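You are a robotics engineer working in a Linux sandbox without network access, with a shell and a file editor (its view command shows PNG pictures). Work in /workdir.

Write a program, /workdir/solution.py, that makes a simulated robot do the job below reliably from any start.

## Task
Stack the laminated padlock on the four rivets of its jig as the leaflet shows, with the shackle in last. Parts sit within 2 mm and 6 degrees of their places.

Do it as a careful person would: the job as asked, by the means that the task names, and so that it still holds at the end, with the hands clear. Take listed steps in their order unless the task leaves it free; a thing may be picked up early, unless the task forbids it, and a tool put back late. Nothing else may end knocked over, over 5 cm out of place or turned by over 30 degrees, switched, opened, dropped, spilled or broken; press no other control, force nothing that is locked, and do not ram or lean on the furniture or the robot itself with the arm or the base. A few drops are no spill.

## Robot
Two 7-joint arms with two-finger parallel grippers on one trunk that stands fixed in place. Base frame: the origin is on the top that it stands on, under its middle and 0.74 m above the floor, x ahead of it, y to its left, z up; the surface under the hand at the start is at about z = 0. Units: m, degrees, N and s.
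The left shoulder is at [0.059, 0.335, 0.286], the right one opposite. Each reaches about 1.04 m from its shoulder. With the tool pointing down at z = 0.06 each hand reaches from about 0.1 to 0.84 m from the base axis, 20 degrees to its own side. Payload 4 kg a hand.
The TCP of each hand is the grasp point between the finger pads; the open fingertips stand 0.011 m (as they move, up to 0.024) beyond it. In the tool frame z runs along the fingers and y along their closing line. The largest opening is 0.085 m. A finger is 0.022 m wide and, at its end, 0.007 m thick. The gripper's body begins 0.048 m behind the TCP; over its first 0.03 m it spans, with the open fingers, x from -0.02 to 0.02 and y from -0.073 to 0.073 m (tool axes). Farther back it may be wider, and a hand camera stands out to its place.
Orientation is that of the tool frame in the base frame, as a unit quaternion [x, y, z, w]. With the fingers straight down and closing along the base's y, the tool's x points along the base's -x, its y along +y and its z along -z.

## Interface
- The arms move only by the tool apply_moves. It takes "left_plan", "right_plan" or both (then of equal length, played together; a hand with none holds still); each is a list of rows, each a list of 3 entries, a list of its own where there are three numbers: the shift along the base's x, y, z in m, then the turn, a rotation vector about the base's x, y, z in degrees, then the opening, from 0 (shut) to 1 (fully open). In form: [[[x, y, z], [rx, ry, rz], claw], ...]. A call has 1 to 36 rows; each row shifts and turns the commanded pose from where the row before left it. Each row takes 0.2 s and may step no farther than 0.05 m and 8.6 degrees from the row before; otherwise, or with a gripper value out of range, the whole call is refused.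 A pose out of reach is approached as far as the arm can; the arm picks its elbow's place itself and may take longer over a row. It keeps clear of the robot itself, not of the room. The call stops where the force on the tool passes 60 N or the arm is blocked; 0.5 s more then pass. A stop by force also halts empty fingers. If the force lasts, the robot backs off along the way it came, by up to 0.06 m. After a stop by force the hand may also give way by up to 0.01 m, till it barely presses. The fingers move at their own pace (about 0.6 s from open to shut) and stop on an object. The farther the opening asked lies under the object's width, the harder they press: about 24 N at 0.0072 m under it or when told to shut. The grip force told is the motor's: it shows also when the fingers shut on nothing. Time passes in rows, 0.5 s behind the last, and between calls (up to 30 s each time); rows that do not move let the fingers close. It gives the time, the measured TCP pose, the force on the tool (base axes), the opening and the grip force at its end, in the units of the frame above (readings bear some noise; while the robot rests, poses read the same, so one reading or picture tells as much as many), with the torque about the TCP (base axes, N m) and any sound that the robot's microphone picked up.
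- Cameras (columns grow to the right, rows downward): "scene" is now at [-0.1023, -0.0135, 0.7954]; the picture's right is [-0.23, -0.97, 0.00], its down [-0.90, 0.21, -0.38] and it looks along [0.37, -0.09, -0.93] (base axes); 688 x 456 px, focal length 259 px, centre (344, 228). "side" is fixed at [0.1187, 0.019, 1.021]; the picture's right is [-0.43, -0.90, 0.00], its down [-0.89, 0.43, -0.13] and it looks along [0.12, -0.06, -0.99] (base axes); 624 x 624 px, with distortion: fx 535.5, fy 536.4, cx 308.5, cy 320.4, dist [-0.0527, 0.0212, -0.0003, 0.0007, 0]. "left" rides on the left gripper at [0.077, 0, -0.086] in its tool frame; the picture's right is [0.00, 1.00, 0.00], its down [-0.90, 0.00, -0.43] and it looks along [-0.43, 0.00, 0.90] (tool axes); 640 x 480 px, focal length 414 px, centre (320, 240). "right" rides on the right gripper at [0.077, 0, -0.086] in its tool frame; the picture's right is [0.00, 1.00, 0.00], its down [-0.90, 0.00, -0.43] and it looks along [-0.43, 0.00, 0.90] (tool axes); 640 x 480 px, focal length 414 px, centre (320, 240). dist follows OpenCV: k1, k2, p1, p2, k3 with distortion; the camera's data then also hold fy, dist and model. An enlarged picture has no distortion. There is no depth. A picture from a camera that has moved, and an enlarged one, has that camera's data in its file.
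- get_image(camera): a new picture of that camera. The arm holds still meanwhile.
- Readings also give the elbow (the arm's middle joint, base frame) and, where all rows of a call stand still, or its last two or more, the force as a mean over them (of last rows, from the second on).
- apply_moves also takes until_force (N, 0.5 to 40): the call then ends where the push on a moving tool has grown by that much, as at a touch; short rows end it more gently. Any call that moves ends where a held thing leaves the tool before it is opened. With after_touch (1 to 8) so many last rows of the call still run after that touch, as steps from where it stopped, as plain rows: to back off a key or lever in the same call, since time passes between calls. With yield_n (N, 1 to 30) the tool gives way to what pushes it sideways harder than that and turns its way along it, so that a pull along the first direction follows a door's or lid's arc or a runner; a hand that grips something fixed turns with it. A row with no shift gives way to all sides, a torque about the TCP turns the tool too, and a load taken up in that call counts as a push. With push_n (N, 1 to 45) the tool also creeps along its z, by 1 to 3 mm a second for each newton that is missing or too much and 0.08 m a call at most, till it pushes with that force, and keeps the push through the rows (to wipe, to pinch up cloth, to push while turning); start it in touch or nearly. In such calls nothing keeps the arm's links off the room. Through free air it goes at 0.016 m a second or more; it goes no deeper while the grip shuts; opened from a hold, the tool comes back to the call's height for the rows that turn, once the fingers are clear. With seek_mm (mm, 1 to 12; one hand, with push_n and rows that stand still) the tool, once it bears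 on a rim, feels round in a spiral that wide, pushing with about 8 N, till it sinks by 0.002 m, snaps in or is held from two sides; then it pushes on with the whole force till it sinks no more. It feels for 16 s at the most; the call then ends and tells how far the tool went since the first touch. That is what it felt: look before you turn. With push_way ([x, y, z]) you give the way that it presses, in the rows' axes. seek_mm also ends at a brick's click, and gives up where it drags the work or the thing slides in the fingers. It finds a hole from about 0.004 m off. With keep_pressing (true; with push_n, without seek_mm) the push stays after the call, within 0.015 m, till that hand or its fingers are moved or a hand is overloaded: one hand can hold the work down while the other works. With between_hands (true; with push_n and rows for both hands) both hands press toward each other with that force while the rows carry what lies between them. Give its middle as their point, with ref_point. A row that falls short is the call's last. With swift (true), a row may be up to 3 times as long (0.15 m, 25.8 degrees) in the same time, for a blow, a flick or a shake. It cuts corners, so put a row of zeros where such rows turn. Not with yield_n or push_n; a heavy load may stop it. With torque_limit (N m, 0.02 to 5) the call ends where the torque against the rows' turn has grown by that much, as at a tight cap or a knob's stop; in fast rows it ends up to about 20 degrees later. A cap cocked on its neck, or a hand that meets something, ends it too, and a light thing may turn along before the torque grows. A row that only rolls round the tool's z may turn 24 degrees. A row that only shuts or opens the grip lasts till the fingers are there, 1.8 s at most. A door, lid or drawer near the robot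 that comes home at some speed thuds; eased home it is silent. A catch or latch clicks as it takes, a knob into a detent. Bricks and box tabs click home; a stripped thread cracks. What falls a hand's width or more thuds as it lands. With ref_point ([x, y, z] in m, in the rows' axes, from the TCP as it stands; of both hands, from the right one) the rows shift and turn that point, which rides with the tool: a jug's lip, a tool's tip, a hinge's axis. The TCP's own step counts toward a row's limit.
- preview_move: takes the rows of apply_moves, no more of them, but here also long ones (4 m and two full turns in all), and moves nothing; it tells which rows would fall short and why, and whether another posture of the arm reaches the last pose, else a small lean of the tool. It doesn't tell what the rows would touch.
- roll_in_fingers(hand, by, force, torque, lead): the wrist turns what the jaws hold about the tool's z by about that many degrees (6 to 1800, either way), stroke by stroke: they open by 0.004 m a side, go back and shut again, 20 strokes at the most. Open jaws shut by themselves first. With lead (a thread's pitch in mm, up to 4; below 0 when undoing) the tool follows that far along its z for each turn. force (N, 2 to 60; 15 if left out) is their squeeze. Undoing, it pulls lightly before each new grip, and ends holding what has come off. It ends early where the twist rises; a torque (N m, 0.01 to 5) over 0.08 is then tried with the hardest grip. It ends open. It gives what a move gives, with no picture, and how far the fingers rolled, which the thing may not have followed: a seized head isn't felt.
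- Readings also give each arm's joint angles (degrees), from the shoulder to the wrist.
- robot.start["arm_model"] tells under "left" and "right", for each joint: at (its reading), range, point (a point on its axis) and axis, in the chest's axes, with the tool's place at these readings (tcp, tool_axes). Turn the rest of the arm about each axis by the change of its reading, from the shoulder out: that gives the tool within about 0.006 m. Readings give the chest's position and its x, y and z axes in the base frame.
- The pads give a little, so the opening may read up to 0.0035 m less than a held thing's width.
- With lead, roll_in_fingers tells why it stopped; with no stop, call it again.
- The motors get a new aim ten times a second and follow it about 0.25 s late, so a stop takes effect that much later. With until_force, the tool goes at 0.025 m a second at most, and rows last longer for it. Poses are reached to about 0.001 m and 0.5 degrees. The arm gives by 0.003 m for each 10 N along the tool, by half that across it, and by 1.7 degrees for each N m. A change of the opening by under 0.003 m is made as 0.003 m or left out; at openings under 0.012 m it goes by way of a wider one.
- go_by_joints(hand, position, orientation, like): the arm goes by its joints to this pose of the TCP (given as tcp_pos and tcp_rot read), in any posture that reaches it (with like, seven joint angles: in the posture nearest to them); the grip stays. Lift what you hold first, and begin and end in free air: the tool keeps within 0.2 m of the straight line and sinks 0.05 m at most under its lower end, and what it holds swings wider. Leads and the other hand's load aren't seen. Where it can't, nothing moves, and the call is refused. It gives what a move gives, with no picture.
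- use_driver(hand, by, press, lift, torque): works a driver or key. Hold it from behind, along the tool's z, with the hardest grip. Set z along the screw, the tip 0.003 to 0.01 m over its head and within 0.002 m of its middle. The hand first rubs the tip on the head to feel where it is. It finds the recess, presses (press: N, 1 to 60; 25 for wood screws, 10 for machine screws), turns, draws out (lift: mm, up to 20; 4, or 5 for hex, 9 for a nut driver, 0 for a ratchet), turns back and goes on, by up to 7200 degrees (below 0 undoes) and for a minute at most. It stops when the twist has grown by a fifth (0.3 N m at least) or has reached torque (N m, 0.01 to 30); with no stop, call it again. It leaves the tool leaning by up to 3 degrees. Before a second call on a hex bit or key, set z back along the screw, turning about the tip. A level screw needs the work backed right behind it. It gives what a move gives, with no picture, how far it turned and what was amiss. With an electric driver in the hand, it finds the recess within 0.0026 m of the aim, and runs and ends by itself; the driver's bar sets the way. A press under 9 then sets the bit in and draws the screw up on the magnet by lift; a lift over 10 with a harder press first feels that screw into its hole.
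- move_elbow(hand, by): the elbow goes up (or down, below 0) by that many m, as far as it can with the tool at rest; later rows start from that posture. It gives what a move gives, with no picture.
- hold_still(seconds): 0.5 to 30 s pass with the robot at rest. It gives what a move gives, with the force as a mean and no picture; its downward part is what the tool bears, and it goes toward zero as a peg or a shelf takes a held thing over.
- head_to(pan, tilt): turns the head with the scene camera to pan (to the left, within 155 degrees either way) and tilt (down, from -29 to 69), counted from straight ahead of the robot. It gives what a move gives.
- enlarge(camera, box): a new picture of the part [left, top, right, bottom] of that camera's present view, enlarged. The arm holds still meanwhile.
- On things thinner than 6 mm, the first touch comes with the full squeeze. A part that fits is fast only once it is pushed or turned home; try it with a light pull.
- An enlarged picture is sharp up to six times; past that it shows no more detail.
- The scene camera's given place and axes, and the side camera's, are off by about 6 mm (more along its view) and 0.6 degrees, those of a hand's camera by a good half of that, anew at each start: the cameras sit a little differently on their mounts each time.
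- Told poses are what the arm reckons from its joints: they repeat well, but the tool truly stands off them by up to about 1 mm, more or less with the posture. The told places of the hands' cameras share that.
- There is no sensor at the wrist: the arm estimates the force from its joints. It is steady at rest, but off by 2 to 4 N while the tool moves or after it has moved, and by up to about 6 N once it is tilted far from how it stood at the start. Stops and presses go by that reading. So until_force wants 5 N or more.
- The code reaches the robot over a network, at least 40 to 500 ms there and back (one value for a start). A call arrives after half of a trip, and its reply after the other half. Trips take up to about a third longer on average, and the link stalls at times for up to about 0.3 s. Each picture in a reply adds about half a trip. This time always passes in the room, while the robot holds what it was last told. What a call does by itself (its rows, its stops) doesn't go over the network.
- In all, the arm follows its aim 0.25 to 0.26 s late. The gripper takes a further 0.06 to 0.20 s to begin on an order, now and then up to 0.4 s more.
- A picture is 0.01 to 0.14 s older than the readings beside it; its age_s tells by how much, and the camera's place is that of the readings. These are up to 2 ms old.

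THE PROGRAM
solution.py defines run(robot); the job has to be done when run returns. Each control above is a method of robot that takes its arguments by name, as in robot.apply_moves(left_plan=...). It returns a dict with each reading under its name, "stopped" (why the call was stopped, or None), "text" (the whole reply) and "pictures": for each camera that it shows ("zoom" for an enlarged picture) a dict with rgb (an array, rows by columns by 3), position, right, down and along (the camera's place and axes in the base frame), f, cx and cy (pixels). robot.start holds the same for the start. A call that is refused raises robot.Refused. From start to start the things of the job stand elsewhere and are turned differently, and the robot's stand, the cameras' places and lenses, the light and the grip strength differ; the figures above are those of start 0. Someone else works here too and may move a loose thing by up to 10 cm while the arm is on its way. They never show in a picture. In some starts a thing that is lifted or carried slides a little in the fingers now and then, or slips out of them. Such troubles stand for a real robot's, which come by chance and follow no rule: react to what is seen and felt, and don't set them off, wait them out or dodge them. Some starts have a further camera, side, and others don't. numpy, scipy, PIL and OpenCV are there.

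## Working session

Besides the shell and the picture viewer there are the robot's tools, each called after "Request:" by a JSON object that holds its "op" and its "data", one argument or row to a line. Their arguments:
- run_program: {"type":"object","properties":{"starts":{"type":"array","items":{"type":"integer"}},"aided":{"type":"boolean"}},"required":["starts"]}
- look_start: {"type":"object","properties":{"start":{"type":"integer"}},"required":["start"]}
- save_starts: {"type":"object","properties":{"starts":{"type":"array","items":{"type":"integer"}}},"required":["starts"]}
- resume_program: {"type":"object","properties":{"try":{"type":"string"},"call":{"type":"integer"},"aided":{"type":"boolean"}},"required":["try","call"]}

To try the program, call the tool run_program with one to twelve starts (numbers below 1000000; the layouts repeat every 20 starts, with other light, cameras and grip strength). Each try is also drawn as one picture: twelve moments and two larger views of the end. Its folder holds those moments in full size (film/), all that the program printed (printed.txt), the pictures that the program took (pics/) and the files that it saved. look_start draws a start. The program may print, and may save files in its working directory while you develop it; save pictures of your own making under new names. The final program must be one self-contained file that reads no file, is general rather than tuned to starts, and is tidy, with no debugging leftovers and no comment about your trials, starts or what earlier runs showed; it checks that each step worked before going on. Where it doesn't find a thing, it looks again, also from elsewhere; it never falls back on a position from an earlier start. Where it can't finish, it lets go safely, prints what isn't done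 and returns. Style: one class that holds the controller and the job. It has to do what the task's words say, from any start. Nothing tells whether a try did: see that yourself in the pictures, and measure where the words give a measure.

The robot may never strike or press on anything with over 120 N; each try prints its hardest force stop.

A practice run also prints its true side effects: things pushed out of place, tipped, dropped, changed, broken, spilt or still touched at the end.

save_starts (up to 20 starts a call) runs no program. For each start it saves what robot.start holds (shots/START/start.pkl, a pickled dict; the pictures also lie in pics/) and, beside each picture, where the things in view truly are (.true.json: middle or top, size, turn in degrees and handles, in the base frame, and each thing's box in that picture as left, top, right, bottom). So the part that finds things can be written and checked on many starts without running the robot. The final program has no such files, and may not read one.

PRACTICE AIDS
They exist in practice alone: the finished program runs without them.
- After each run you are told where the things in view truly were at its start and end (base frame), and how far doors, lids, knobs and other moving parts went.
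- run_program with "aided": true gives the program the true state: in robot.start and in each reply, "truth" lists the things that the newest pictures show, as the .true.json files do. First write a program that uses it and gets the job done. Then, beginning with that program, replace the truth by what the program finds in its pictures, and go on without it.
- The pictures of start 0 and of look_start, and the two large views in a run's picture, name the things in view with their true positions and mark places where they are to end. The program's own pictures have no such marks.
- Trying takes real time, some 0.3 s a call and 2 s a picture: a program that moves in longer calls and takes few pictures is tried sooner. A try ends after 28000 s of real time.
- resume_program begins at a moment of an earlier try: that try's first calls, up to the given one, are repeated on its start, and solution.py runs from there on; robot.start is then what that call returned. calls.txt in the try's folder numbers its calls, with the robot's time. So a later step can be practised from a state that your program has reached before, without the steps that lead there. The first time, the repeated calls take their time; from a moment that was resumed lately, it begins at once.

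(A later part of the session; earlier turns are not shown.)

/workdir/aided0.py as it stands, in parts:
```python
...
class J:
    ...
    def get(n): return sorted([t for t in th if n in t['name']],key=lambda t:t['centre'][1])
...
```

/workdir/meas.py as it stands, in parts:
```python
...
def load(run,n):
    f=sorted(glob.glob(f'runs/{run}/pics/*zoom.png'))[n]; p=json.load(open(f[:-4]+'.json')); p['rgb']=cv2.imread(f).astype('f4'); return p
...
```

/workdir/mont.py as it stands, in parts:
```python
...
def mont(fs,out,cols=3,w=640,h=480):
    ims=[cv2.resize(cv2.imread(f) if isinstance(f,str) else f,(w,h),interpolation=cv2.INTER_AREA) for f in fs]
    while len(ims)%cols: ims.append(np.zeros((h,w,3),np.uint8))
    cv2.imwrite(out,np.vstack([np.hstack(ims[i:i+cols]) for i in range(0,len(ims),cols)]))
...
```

```bash
cd /workdir && cat aided0.py && cat truth.py mont.py && ls runs runs/009_start6 | head -120
```

```text
import numpy as np, cv2, pickle
from scipy.spatial.transform import Rotation, Slerp
def turn(axis, deg):
    T=np.eye(4); T[:3,:3]=Rotation.from_euler(axis,deg,degrees=True).as_matrix(); return T
def shift(x=0,y=0,z=0):
    T=np.eye(4); T[:3,3]=x,y,z; return T
inv=np.linalg.inv
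DOWN=turn('y',180)
def tip(w): return 0.0108+np.sqrt(0.057**2-(w/2-0.005)**2)-0.043
SH={'left':np.array([0.06,0.333]),'right':np.array([0.06,-0.333])}
class J:
    def __init__(s,robot):
        s.robot=robot; s.aim={}; s.tool={}; s.open={'left':0.085,'right':0.085}; s.n=0; s.truth={}
        s.read(robot.start); s.aim={h:s.tool[h].copy() for h in s.tool}
    def read(s,r):
        s.r=r
        for h in SH:
            T=np.eye(4); T[:3,:3]=Rotation.from_quat(r[h+'_tcp_rot']).as_matrix(); T[:3,3]=r[h+'_tcp_pos']; s.tool[h]=T
    def move(s,h,ways,opening=None,step=0.04,wait=0,**kw):
        if opening is not None: s.open[h]=opening
        c=s.open[h]/0.085; rows=[]; A=s.aim[h]
        for B in ways:
            d=B[:3,3]-A[:3,3]; w=np.degrees(Rotation.from_matrix(B[:3,:3]@A[:3,:3].T).as_rotvec())
            n=int(max(np.linalg.norm(d)/step,np.linalg.norm(w)/8))+1
            rows+=[[(d/n).tolist(),(w/n).tolist(),c]]*n; A=B
        rows+=[[[0,0,0],[0,0,0],c]]*wait
        for i in range(0,len(rows),36):
            r=s.robot.apply_moves(**{h+'_plan':rows[i:i+36]},**kw); s.read(r)
            if r['stopped']: break
        e=s.tool[h][:3,3]-A[:3,3]
        if r['stopped'] or np.linalg.norm(e)>0.003:
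            print('  stop',r['stopped'],np.round(e*1000,1),r[h+'_ft_force'],r.get('sound')); s.aim[h]=s.tool[h].copy()
        else:
            s.aim[h]=A.copy(); s.aim[h][:3,3]+=0.5*e
        return r
    def travel(s,h,B,z=0.14,**kw):
        A=s.aim[h]; z=max(z,B[2,3])
        a=A[:2,3]-SH[h]; b=B[:2,3]-SH[h]
        ba,bb=np.arctan2(a[1],a[0]),np.arctan2(b[1],b[0])
        sl=Slerp([0,1],Rotation.from_matrix([A[:3,:3],B[:3,:3]]))
        z0=max(z,A[2,3]); ways=[shift(z=z0-A[2,3])@A]
        n=int(np.linalg.norm(a-b)/0.035)+2
        for t in np.linspace(0,1,n)[1:]:
            T=np.eye(4); T[:3,:3]=sl(t).as_matrix(); rr=np.linalg.norm(a)*(1-t)+np.linalg.norm(b)*t; bt=ba*(1-t)+bb*t
            T[:2,3]=SH[h]+rr*np.array([np.cos(bt),np.sin(bt)]); T[2,3]=z0+(z-z0)*t**2; ways.append(T)
        return s.move(h,ways+[B],**kw)
    def snap(s,h,name,box=None,cam=None):
        cam=cam or h
        r=s.robot.get_image(camera=cam) if box is None else s.robot.enlarge(camera=cam,box=box)
        p=dict(list(r['pictures'].values())[0]); p['tool']=s.tool[h]; p['opening']=s.r[h+'_opening']; p['truth']=r.get('truth'); p['hand']=h
        cv2.imwrite(f'{s.n:03d}_{name}.png',p.pop('rgb')[:,:,::-1]); pickle.dump(p,open(f'{s.n:03d}_{name}.pkl','wb')); s.n+=1
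        return r
    def park(s,h):
        if h=='left': s.travel(h,shift(0.17,0.62,0.3)@turn('z',70)@DOWN,z=0.3)
        else: s.travel(h,shift(0.22,-0.55,0.3)@turn('z',-55)@DOWN,z=0.3)
def run(robot):
    j=J(robot)
    th=robot.start['truth']
    for h in SH: j.move(h,[shift(z=max(0,0.34-j.aim[h][2,3]))@j.aim[h]])
    j.park('left'); h='right'
    j.travel(h,shift(0.21,-0.15,0.41)@DOWN); r=j.snap(h,'survey')
    jig=[t for t in r['truth'] if 'jig' in t['name']]; print(jig)
    jx,jy=0.385,-0.03
    if jig: jx,jy=jig[0]['centre'][:2]
    def get(n): return sorted([t for t in th if n in t['name']],key=lambda t:t['centre'][1])
    seq=[(get('bumper')[0],.070,0,-.002,.014)]+[(t,.064,0,-.002,.021+.004*i) for i,t in enumerate(get('silver'))]
    w=get('window'); seq+=[(get('core')[0],.016,0,.020,.014),(w[0],.064,0,-.002,.041),(get('bar')[0],.011,90,.006,.041),(w[1],.064,0,-.002,.045),(w[2],.064,0,-.002,.049)]
    seq+=[(t,.064,0,-.002,.053+.004*i) for i,t in enumerate(get('gold'))]+[(get('shackle')[0],.046,0,.036,.041)]
    for t,wd,ga,hh,seat in seq:
        name=t['name'].split()[0]; c=t['centre']; z0=t['foot_top_z'][0]
        hand='right' if 0.245<np.linalg.norm(np.array(c[:2])-SH['right'])<0.69 else 'left'
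        if hand!=h: j.park(h); h=hand
        yaw=(t['yaw']+90+ga+90)%180-90 if name!='brass' else 0
        if ga and h=='right' and yaw>20: yaw-=180
        G=shift(c[0],c[1],z0+hh+tip(wd))@turn('z',yaw)@DOWN
        print(name,h,c,yaw)
        j.travel(h,shift(z=0.045)@G,opening=min(wd+0.012,0.085)); print('  open',j.r[h+'_opening'])
        j.snap(h,name+'_hover'); j.snap(h,name+'_hoverz',[160,120,480,360])
        j.move(h,[G],step=0.01,until_force=8)
        r=j.move(h,[],opening=max(wd-0.008,0),wait=2); print('  grip',r[h+'_opening'],r[h+'_grip_force'],np.round(j.tool[h][:3,3]-G[:3,3],4))
        j.move(h,[shift(z=0.03)@G],step=0.015)
        j.snap(h,name+'_lift',[140,150,500,420])
        pyaw=0 if not ga else (-90 if h=='right' else 90)
        P=shift(jx,jy,seat+hh+tip(wd))@turn('z',pyaw)@DOWN
        up=0.073-seat
        j.travel(h,shift(z=up+0.01)@P); j.move(h,[shift(z=up)@P],step=0.004)
        print('  err',np.round(j.tool[h][:3,3]-(shift(z=up)@P)[:3,3],4),j.r[h+'_opening'])
        j.snap(h,name+'_over'); j.snap(h,name+'_overz',[140,150,500,420])
        r=j.move(h,[shift(z=-0.004)@P],step=0.002,until_force=7)
        print('  down',np.round(j.tool[h][:3,3]-P[:3,3],4),r[h+'_ft_force'],r[h+'_ft_torque'])
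        j.snap(h,name+'_down',[140,150,500,420])
        r=j.move(h,[],opening=wd+0.006,wait=2); print('  open',r[h+'_opening'])
        j.move(h,[shift(z=up+0.02)@P],step=0.015)
        r=j.snap(h,name+'_placed',[160,100,480,340])
        print('  ',[(t['centre'],t['yaw'],t['tilt'],t['foot_top_z']) for t in r['truth'] if name in t['name'] and abs(t['centre'][0]-jx)<.03 and abs(t['centre'][1]-jy)<.03])
    j.park(h)
import json,glob,pickle,numpy as np
def things(s):
    th={}
    for f in glob.glob(f'/workdir/shots/{s}/pics/*.true.json'):
        for t in json.load(open(f))['things']:
            th[(t['name'],tuple(t['centre']))]=t
    return list(th.values())
import cv2,numpy as np,sys
def mont(fs,out,cols=3,w=640,h=480):
    ims=[cv2.resize(cv2.imread(f) if isinstance(f,str) else f,(w,h),interpolation=cv2.INTER_AREA) for f in fs]
    while len(ims)%cols: ims.append(np.zeros((h,w,3),np.uint8))
    cv2.imwrite(out,np.vstack([np.hstack(ims[i:i+cols]) for i in range(0,len(ims),cols)]))
if __name__=='__main__':
    mont(sys.argv[4:],sys.argv[1],int(sys.argv[2]),int(sys.argv[3]),int(sys.argv[3])*3//4)
runs:
002_start0
003_start0
004_start0
005_start12
006_start12
007_start0
008_start0
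009_start6
010_start6
011_start6

runs/009_start6:
000_survey.pkl
000_survey.png
001_blue_hover.pkl
001_blue_hover.png
002_blue_hoverz.pkl
002_blue_hoverz.png
003_blue_lift.pkl
003_blue_lift.png
004_blue_over.pkl
004_blue_over.png
005_blue_overz.pkl
005_blue_overz.png
006_blue_down.pkl
006_blue_down.png
007_blue_placed.pkl
007_blue_placed.png
008_silver_hover.pkl
008_silver_hover.png
009_silver_hoverz.pkl
009_silver_hoverz.png
010_silver_lift.pkl
010_silver_lift.png
011_silver_over.pkl
011_silver_over.png
012_silver_overz.pkl
012_silver_overz.png
013_silver_down.pkl
013_silver_down.png
014_silver_placed.pkl
014_silver_placed.png
015_silver_hover.pkl
015_silver_hover.png
016_silver_hoverz.pkl
016_silver_hoverz.png
017_silver_lift.pkl
017_silver_lift.png
018_silver_over.pkl
018_silver_over.png
019_silver_overz.pkl
019_silver_overz.png
020_silver_down.pkl
020_silver_down.png
021_silver_placed.pkl
021_silver_placed.png
022_silver_hover.pkl
022_silver_hover.png
023_silver_hoverz.pkl
023_silver_hoverz.png
024_silver_lift.pkl
024_silver_lift.png
025_silver_over.pkl
025_silver_over.png
026_silver_overz.pkl
026_silver_overz.png
027_silver_down.pkl
027_silver_down.png
028_silver_placed.pkl
028_silver_placed.png
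029_silver_hover.pkl
029_silver_hover.png
030_silver_hoverz.pkl
030_silver_hoverz.png
031_silver_lift.pkl
031_silver_lift.png
032_silver_over.pkl
032_silver_over.png
033_silver_overz.pkl
033_silver_overz.png
034_silver_down.pkl
034_silver_down.png
035_silver_placed.pkl
035_silver_placed.png
036_silver_hover.pkl
036_silver_hover.png
037_silver_hoverz.pkl
037_silver_hoverz.png
038_silver_lift.pkl
038_silver_lift.png
039_silver_over.pkl
039_silver_over.png
040_silver_overz.pkl
040_silver_overz.png
041_silver_down.pkl
041_silver_down.png
042_silver_placed.pkl
042_silver_placed.png
043_brass_hover.pkl
043_brass_hover.png
044_brass_hoverz.pkl
044_brass_hoverz.png
045_brass_lift.pkl
045_brass_lift.png
046_brass_over.pkl
046_brass_over.png
047_brass_overz.pkl
047_brass_overz.png
048_brass_down.pkl
048_brass_down.png
049_brass_placed.pkl
049_brass_placed.png
050_black_hover.pkl
050_black_hover.png
051_black_hoverz.pkl
051_black_hoverz.png
052_black_lift.pkl
052_black_lift.png
053_black_over.pkl
```

View /workdir/pics/m.png

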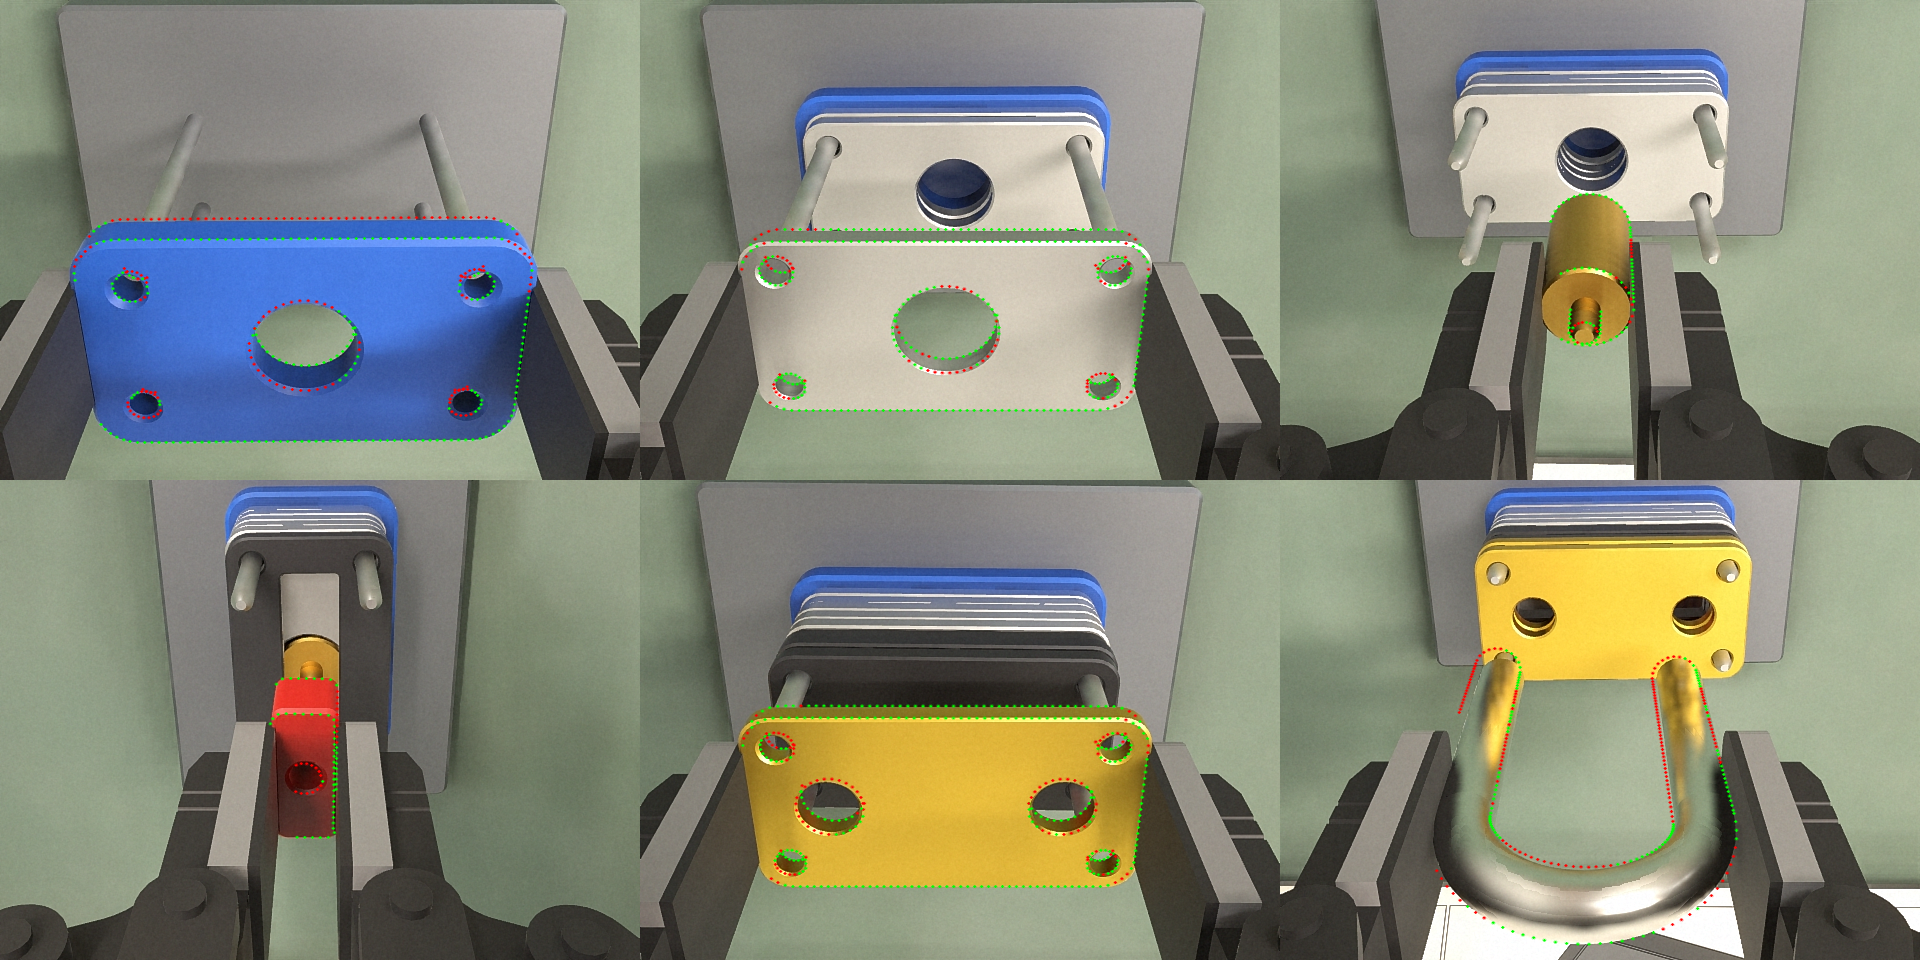

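View /workdir/runs/009_start6/000_survey.png

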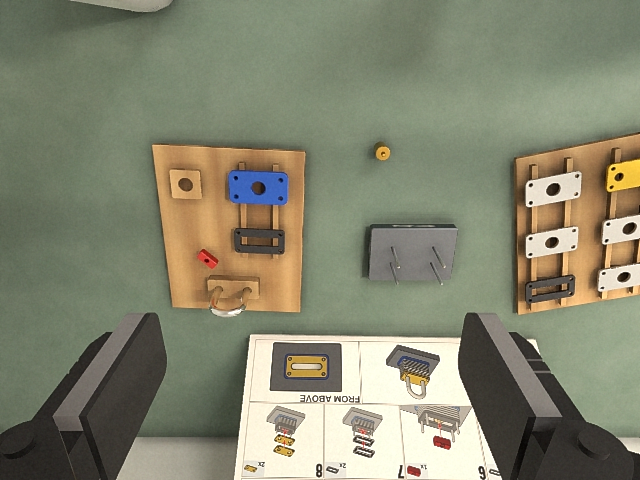

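```bash
cd /workdir && python3 -c "
import cv2,numpy as np,mont
a=cv2.imread('runs/009_start6/005_blue_overz.png')[200:460,50:400]
b=cv2.imread('runs/009_start6/026_silver_overz.png')[200:460,50:400]
c=cv2.imread('runs/009_start6/089_gold_overz.png')[200:460,50:400]
d=cv2.imread('runs/009_start6/054_black_overz.png')[200:460,50:400]
ims=[cv2.resize(i,None,fx=2.7,fy=2.7,interpolation=cv2.INTER_CUBIC) for i in (a,b,c,d)]
cv2.imwrite('pics/m.png',np.vstack([np.hstack(ims[:2]),np.hstack(ims[2:])]))
"; ls runs/004_start0 runs/004_start0/pics | head -60
```

```text
runs/004_start0:
bar_side.png
bar_top.png
bumper_top.png
calls.txt
core_top.png
film
film.png
jig_top.png
pics
printed.txt
sh_side.png
sh_top.png
solution.py
window_top.png

runs/004_start0/pics:
000_left.json
000_left.png
000_right.json
000_right.png
000_scene.json
000_scene.png
000_side.json
000_side.png
003_right.json
003_right.png
004_zoom.json
004_zoom.png
006_right.json
006_right.png
007_zoom.json
007_zoom.png
010_right.json
010_right.png
011_zoom.json
011_zoom.png
013_right.json
013_right.png
014_zoom.json
014_zoom.png
016_right.json
016_right.png
017_zoom.json
017_zoom.png
019_right.json
019_right.png
020_zoom.json
020_zoom.png
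023_right.json
023_right.png
024_zoom.json
024_zoom.png
025_right.json
025_right.png
026_zoom.json
026_zoom.png
028_right.json
028_right.png
```

View /workdir/pics/m.png

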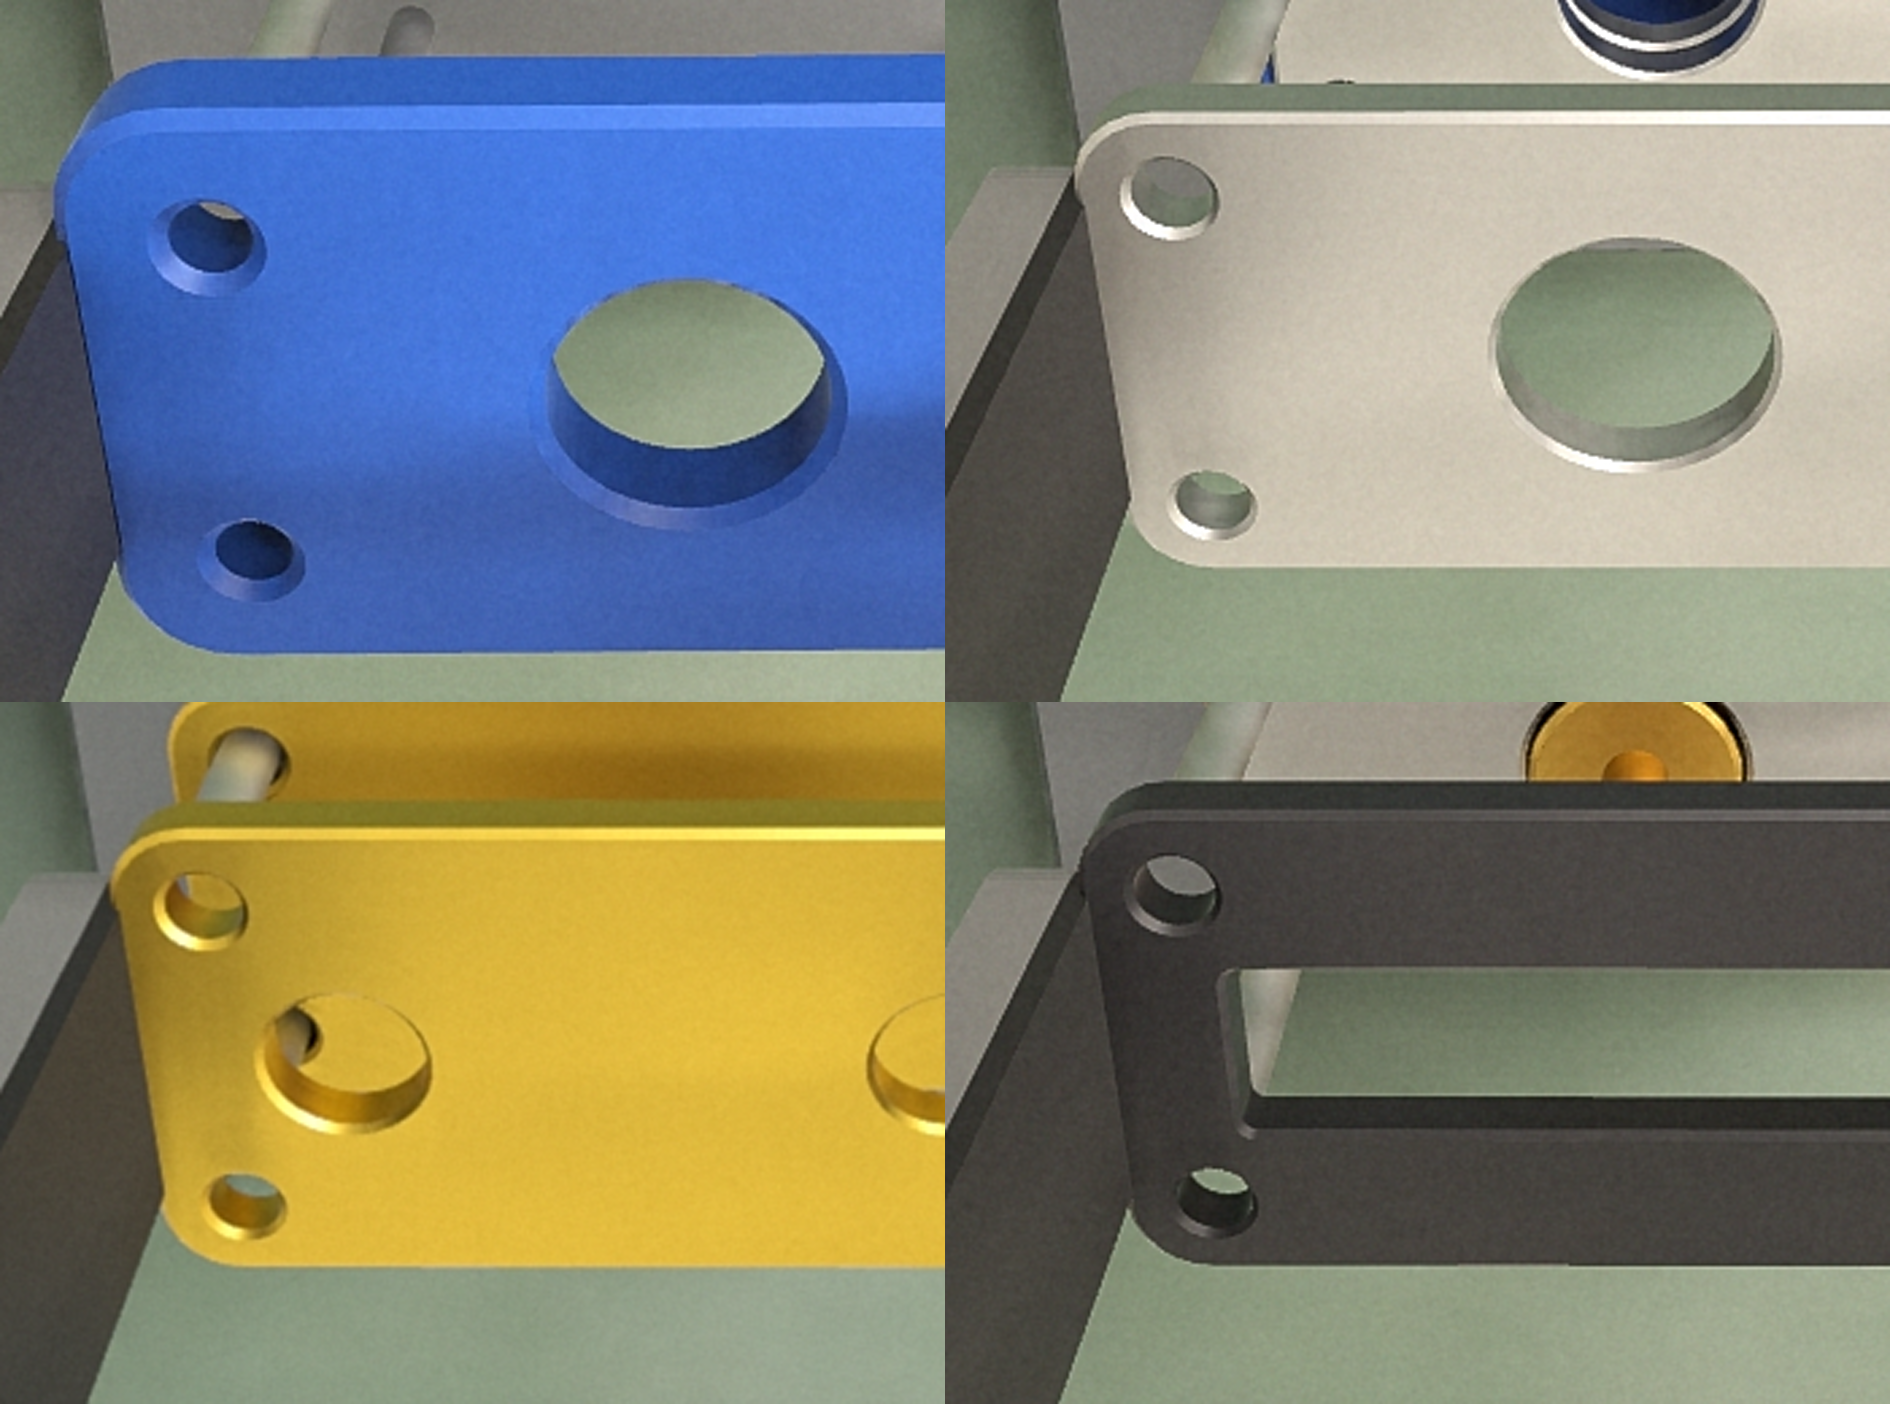

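```bash
cd /workdir && python3 -c "
import cv2,numpy as np,mont,glob
fs=['runs/009_start6/001_blue_hover.png','runs/009_start6/043_brass_hover.png',glob.glob('runs/009_start6/*loose_hover.png')[0],glob.glob('runs/009_start6/*red_hover.png')[0],glob.glob('runs/009_start6/*gold_hover.png')[0],glob.glob('runs/009_start6/*loose_lift.png')[0]]
mont.mont(fs,'pics/m.png',3,640,480)
import pickle
s=pickle.load(open('shots/0/start.pkl','rb'))
print(s.keys()); print(s['arm_model']['right'])
"
```

```text
dict_keys(['stopped', 'text', 'clock', 'left_tcp_pos', 'left_tcp_rot', 'left_ft_force', 'left_ft_torque', 'left_opening', 'left_grip_force', 'left_joint angles', 'left_elbow', 'right_tcp_pos', 'right_tcp_rot', 'right_ft_force', 'right_ft_torque', 'right_opening', 'right_grip_force', 'right_joint angles', 'right_elbow', 'chest position', 'chest axes', 'head pan, tilt', 'pictures', 'arm_model'])
{'at': [-21.2, 32.84, -62.15, 80.7, 28.88, 83.34, 139.7], 'range': [[-175.0, 175.0], [-126.0, 126.0], [-175.0, 175.0], [2.0, 145.0], [-175.0, 175.0], [-117.0, 117.0], [-175.0, 175.0]], 'point': [[0.06, -0.33, -0.1283], [0.0581, -0.335, 0.0], [0.1621, -0.3822, 0.1768], [0.2651, -0.419, 0.3566], [0.4199, -0.2807, 0.3359], [0.5001, -0.2126, 0.3238], [0.5003, -0.2123, 0.1563]], 'axis': [[0.0, 0.0, 1.0], [0.3616, 0.9323, 0.0], [-0.5056, 0.1961, -0.8402], [-0.5237, 0.7041, 0.4795], [-0.7583, -0.6418, 0.1141], [-0.6461, 0.7633, -0.0004], [-0.0017, -0.0009, 1.0]], 'slides': [False, False, False, False, False, False, False], 'tcp': [0.5005, -0.2122, 0.0143], 'tool_axes': [[-1.0, 0.001, -0.0017], [0.001, 1.0, 0.0009], [0.0017, 0.0009, -1.0]]}
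```

View /workdir/pics/m.png

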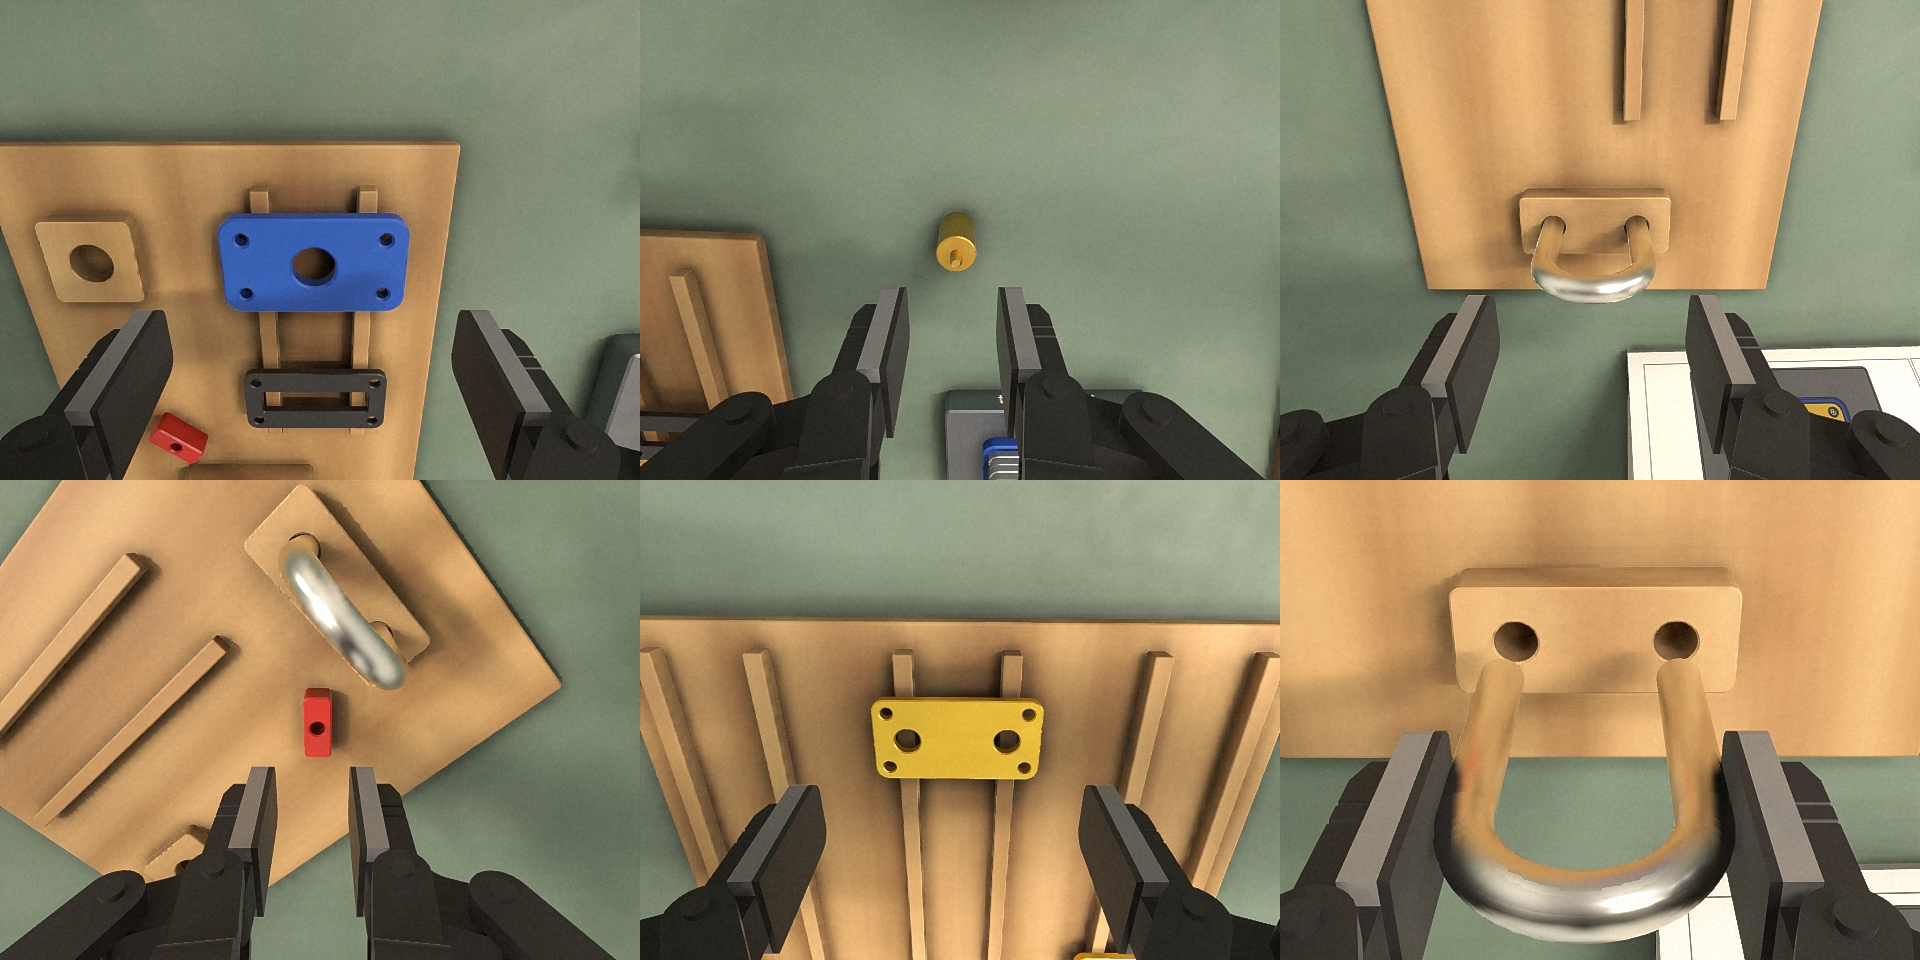

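```bash
mkdir -p /workdir/src && cd /workdir && cat > src/motion0.py <<'EOF'
import pickle
import cv2
import numpy as np
from scipy.spatial.transform import Rotation
inv = np.linalg.inv
def shift(x=0., y=0., z=0.):
    T = np.eye(4); T[:3, 3] = x, y, z; return T
def turn(axes, angles):
    T = np.eye(4); T[:3, :3] = Rotation.from_euler(axes, angles, degrees=True).as_matrix(); return T
def carry(T, P): return P @ T[:3, :3].T + T[:3, 3]
def gap(A, B):
    return np.r_[A[:3, 3] - B[:3, 3], Rotation.from_matrix(A[:3, :3] @ B[:3, :3].T).as_rotvec(degrees=True)]
def nudge(T, d):
    N = T.copy(); N[:3, :3] = Rotation.from_rotvec(d[3:], degrees=True).as_matrix() @ T[:3, :3]; N[:3, 3] += d[:3]; return N
DOWN = turn('y', 180)
HANDS = {'left': 1, 'right': -1}
WRIST = 310.
def tip(w): return np.sqrt(57**2 - (w / 2 - 5)**2) - 32.2
class M:
    def __init__(self, robot):
        self.robot = robot; self.tool = {}; self.opening = {}; self.n = 0
        self.read(robot.start)
        self.aim = dict(self.tool); self.asked = dict.fromkeys(HANDS, 85.)
        self.shoulder = {h: np.array([60., 333. * s, 286.]) for h, s in HANDS.items()}
    def read(self, r):
        self.r = r
        for h in HANDS:
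            T = shift(*np.multiply(r[h + '_tcp_pos'], 1000)); T[:3, :3] = Rotation.from_quat(r[h + '_tcp_rot']).as_matrix()
            self.tool[h] = T; self.opening[h] = r[h + '_opening'] * 1000
    def rows(self, h, poses, step, swing=8.):
        rows = []
        for A, B in zip([self.aim[h]] + poses, poses):
            d = gap(B, A); n = int(max(np.linalg.norm(d[:3]) / step, np.linalg.norm(d[3:]) / swing)) + 1
            rows += [[(d[:3] / n / 1000).tolist(), (d[3:] / n).tolist(), self.asked[h] / 85]] * n
        return rows
    def move(self, h, poses, step=45., **kw):
        rows = self.rows(h, poses, step)
        for i in range(0, len(rows), 36):
            r = self.robot.apply_moves(**{h + '_plan': rows[i:i + 36]}, **kw); self.read(r)
            if r['stopped']: break
        miss = gap(self.tool[h], poses[-1])
        ok = not r['stopped'] and np.linalg.norm(miss) < 3
        self.aim[h] = nudge(poses[-1], miss / 2) if ok else self.tool[h]
        if not ok: print('  short', h, r['stopped'], miss.round(1), r['text'][:200])
        return ok
    def jaws(self, h, w):
        self.asked[h] = w; self.move(h, [self.aim[h]])
    def polar(self, h, T):
        x, y, _ = carry(T, np.array([0, 0, -WRIST])) - self.shoulder[h]
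        bearing = np.degrees(np.arctan2(y, x))
        yaw, roll, lean = Rotation.from_matrix((T @ DOWN)[:3, :3]).as_euler('ZXY', degrees=True)
        middle = bearing + 152 * HANDS[h]
        return np.array([np.hypot(x, y), bearing, T[2, 3], (yaw - middle + 180) % 360 - 180 + middle, roll, lean])
    def unpolar(self, h, q):
        T = turn('ZXY', q[3:]) @ DOWN; b = np.radians(q[1])
        T[:2, 3] = self.shoulder[h][:2] + q[0] * np.array([np.cos(b), np.sin(b)]) + WRIST * T[:2, 2]; T[2, 3] = q[2]
        return T
    def route(self, h, A, B, height):
        a, b = self.polar(h, A), self.polar(h, B); a[2] = max(a[2], height); b[2] = max(b[2], height)
        n = int(np.abs((b - a) / [100, 12, 100, 40, 20, 20]).max()) + 2
        return [self.unpolar(h, q) for q in np.linspace(a, b, n)] + [B]
    def travel(self, h, B, height=140.):
        return self.move(h, self.route(h, self.aim[h], B, height))
    def park(self, h, height=140.):
        s = HANDS[h]; return self.travel(h, self.unpolar(h, np.array([320, 52 * s, 150, 52 * s, 0, 0])), height)
    def snap(self, h, name, box=None):
        r = self.robot.get_image(camera=h) if box is None else self.robot.enlarge(camera=h, box=box)
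        p = dict(list(r['pictures'].values())[0]); p['tool'] = self.tool[h]; p['opening'] = self.opening[h] / 1000; p['truth'] = r.get('truth'); p['hand'] = h
        cv2.imwrite(f'{self.n:03d}_{name}.png', p.pop('rgb')[:, :, ::-1]); pickle.dump(p, open(f'{self.n:03d}_{name}.pkl', 'wb')); self.n += 1
        return r
MOUNT = shift(76.8, 0, -85.9) @ turn('y', -25.53) @ turn('z', 90)
def view(target, dist, yaw, lean):
    """tool pose whose camera looks at target"""
    T = turn('ZY', [yaw, lean]) @ DOWN @ MOUNT
    T[:3, 3] = np.array(target) - dist * T[:3, 2]
    return T @ inv(MOUNT)
EOF
cat src/motion0.py > solution.py; cat >> solution.py <<'EOF'
def run(robot):
    m=M(robot)
    for h in HANDS: m.move(h,[shift(z=max(0,330-m.aim[h][2,3]))@m.aim[h]])
    for h,ys in (('left',[290]),('right',[-330,-20])):
        for y in ys:
            m.travel(h,view([350,y,0],450,0,25.5),330); print(h,y,m.r[h+'_joint angles'])
            m.snap(h,'survey')
        m.travel(h,view([300,HANDS[h]*330,0],400,0,25.5),280)
        m.park(h); print(m.r[h+'_joint angles'])
        m.snap(h,'fing'); m.jaws(h,50); m.snap(h,'fing'); m.jaws(h,85)
EOF
python3 - <<'EOF'
import sys; sys.path.insert(0,'/workdir/src')
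from motion0 import *
np.set_printoptions(precision=1,suppress=True)
T=view([350,0,0],450,0,25.5); print(T, T@MOUNT)
EOF
```

```text
[[ -0.9  -0.   -0.4 382.1]
 [  0.    1.    0.    0. ]
 [  0.4   0.   -0.9 339.4]
 [  0.    0.    0.    1. ]] [[ -0.    1.    0.  349.8]
 [  1.    0.    0.    0. ]
 [ -0.    0.   -1.  450. ]
 [  0.    0.    0.    1. ]]
```

Request:
{"op": "run_program", "data": {
  "starts": [20,21],
  "aided": true
}}

```text
start 20: the program ran to its end; ended at 30 s after 20 calls; force stops 0; side effects: none; picture: runs/012_start20/film.png
truly, at the start (base frame, m): blue bumper middle [0.244, -0.286, 0.021], turned -80.0 degrees; silver body plate middle [0.223, 0.083, 0.019], turned -95.0 degrees; silver body plate middle [0.375, 0.165, 0.019], turned -95.0 degrees; silver body plate middle [0.239, 0.271, 0.019], turned -95.0 degrees; silver body plate middle [0.295, 0.077, 0.019], turned -95.0 degrees; silver body plate middle [0.303, 0.171, 0.019], turned -95.0 degrees; black window plate middle [0.367, 0.071, 0.019], turned -95.0 degrees; black window plate middle [0.311, 0.265, 0.019], turned -95.0 degrees; black window plate middle [0.315, -0.274, 0.019], turned -80.0 degrees; gold top plate middle [0.231, 0.177, 0.019], turned -95.0 degrees; gold top plate middle [0.383, 0.258, 0.019], turned -95.0 degrees; brass lock core middle [0.229, -0.159, 0.017], turned 17.0 degrees; red locking bar middle [0.351, -0.331, 0.015], turned 85.0 degrees; loose shackle middle [0.392, -0.297, 0.045], turned -80.0 degrees; plate board middle [0.303, 0.171, 0.009], turned -95.0 degrees; laminated padlock leaflet middle [0.569, -0.091, 0.133], turned -90.0 degrees
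truly, at the end (base frame, m): blue bumper middle [0.244, -0.286, 0.021], turned -80.0 degrees; silver body plate middle [0.223, 0.083, 0.019], turned -95.0 degrees; silver body plate middle [0.375, 0.165, 0.019], turned -95.0 degrees; silver body plate middle [0.239, 0.271, 0.019], turned -95.0 degrees; silver body plate middle [0.295, 0.077, 0.019], turned -95.0 degrees; silver body plate middle [0.303, 0.171, 0.019], turned -95.0 degrees; black window plate middle [0.367, 0.071, 0.019], turned -95.0 degrees; black window plate middle [0.311, 0.265, 0.019], turned -95.0 degrees; black window plate middle [0.315, -0.274, 0.019], turned -80.0 degrees; gold top plate middle [0.231, 0.177, 0.019], turned -95.0 degrees; gold top plate middle [0.383, 0.258, 0.019], turned -95.0 degrees; brass lock core middle [0.229, -0.159, 0.017], turned 17.0 degrees; red locking bar middle [0.351, -0.331, 0.015], turned 85.0 degrees; loose shackle middle [0.392, -0.297, 0.045], turned -80.0 degrees; padlock parts board middle [0.321, -0.309, 0.012], turned -80.0 degrees; plate board middle [0.303, 0.171, 0.009], turned -95.0 degrees
left 290 [-18.4, 24.6, -36.1, 79.6, 6.7, 104.5, 162.3]
[-66.2, 16.3, -16.7, 121.8, 6.9, 42.8, 173.1]
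right -330 [-40.4, 41.1, -79.8, 79.3, 25.0, 112.1, 142.0]
right -20 [8.5, 48.3, -69.1, 57.0, 21.1, 109.4, 113.5]
[-104.7, 39.2, -78.2, 120.8, 45.8, 59.5, 130.4]

start 21: the program ran to its end; ended at 33 s after 20 calls; force stops 0; side effects: none; picture: runs/012_start21/film.png
truly, at the start (base frame, m): blue bumper middle [0.173, -0.219, 0.021], turned -83.0 degrees; silver body plate middle [0.172, 0.13, 0.019], turned -93.0 degrees; silver body plate middle [0.32, 0.218, 0.019], turned -93.0 degrees; silver body plate middle [0.18, 0.318, 0.019], turned -93.0 degrees; silver body plate middle [0.244, 0.127, 0.019], turned -93.0 degrees; silver body plate middle [0.248, 0.221, 0.019], turned -93.0 degrees; black window plate middle [0.316, 0.124, 0.019], turned -93.0 degrees; black window plate middle [0.252, 0.315, 0.019], turned -93.0 degrees; black window plate middle [0.245, -0.211, 0.019], turned -83.0 degrees; gold top plate middle [0.176, 0.224, 0.019], turned -93.0 degrees; gold top plate middle [0.324, 0.312, 0.019], turned -93.0 degrees; brass lock core middle [0.368, -0.304, 0.026], turned 44.0 degrees; red locking bar middle [0.289, -0.284, 0.015], turned 132.0 degrees; loose shackle middle [0.321, -0.237, 0.045], turned -83.0 degrees; laminated padlock leaflet middle [0.524, 0.009, 0.133], turned -90.0 degrees; plate board middle [0.248, 0.221, 0.009], turned -93.0 degrees
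truly, at the end (base frame, m): blue bumper middle [0.173, -0.219, 0.021], turned -83.0 degrees; silver body plate middle [0.172, 0.13, 0.019], turned -93.0 degrees; silver body plate middle [0.32, 0.218, 0.019], turned -93.0 degrees; silver body plate middle [0.18, 0.318, 0.019], turned -93.0 degrees; silver body plate middle [0.244, 0.127, 0.019], turned -93.0 degrees; silver body plate middle [0.248, 0.221, 0.019], turned -93.0 degrees; black window plate middle [0.316, 0.124, 0.019], turned -93.0 degrees; black window plate middle [0.252, 0.315, 0.019], turned -93.0 degrees; black window plate middle [0.245, -0.211, 0.019], turned -83.0 degrees; gold top plate middle [0.176, 0.224, 0.019], turned -93.0 degrees; gold top plate middle [0.324, 0.312, 0.019], turned -93.0 degrees; brass lock core middle [0.368, -0.304, 0.026], turned 44.0 degrees; red locking bar middle [0.289, -0.284, 0.015], turned 132.0 degrees; loose shackle middle [0.321, -0.237, 0.045], turned -83.0 degrees; padlock parts board middle [0.249, -0.246, 0.012], turned -83.0 degrees; plate board middle [0.248, 0.221, 0.009], turned -93.0 degrees
left 290 [-14.3, 23.5, -29.4, 79.6, 4.8, 104.4, 164.9]
[-60.5, 15.7, -9.6, 122.2, 4.0, 42.5, 176.1]
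right -330 [-26.2, 25.5, -40.8, 79.8, 10.0, 105.4, 165.2]
right -20 [16.0, 39.8, -41.5, 57.3, 5.0, 106.9, 127.0]
[-68.1, 16.5, -18.9, 121.9, 7.8, 42.8, 172.0]
```

```bash
cd /workdir && ls runs/012_start20 && python3 mont.py pics/m.png 4 480 runs/012_start20/0*.png runs/012_start21/00[0-3]*.png
```

```text
000_survey.pkl
000_survey.png
001_fing.pkl
001_fing.png
002_fing.pkl
002_fing.png
003_survey.pkl
003_survey.png
004_survey.pkl
004_survey.png
005_fing.pkl
005_fing.png
006_fing.pkl
006_fing.png
calls.txt
film
film.png
pics
printed.txt
solution.py
```

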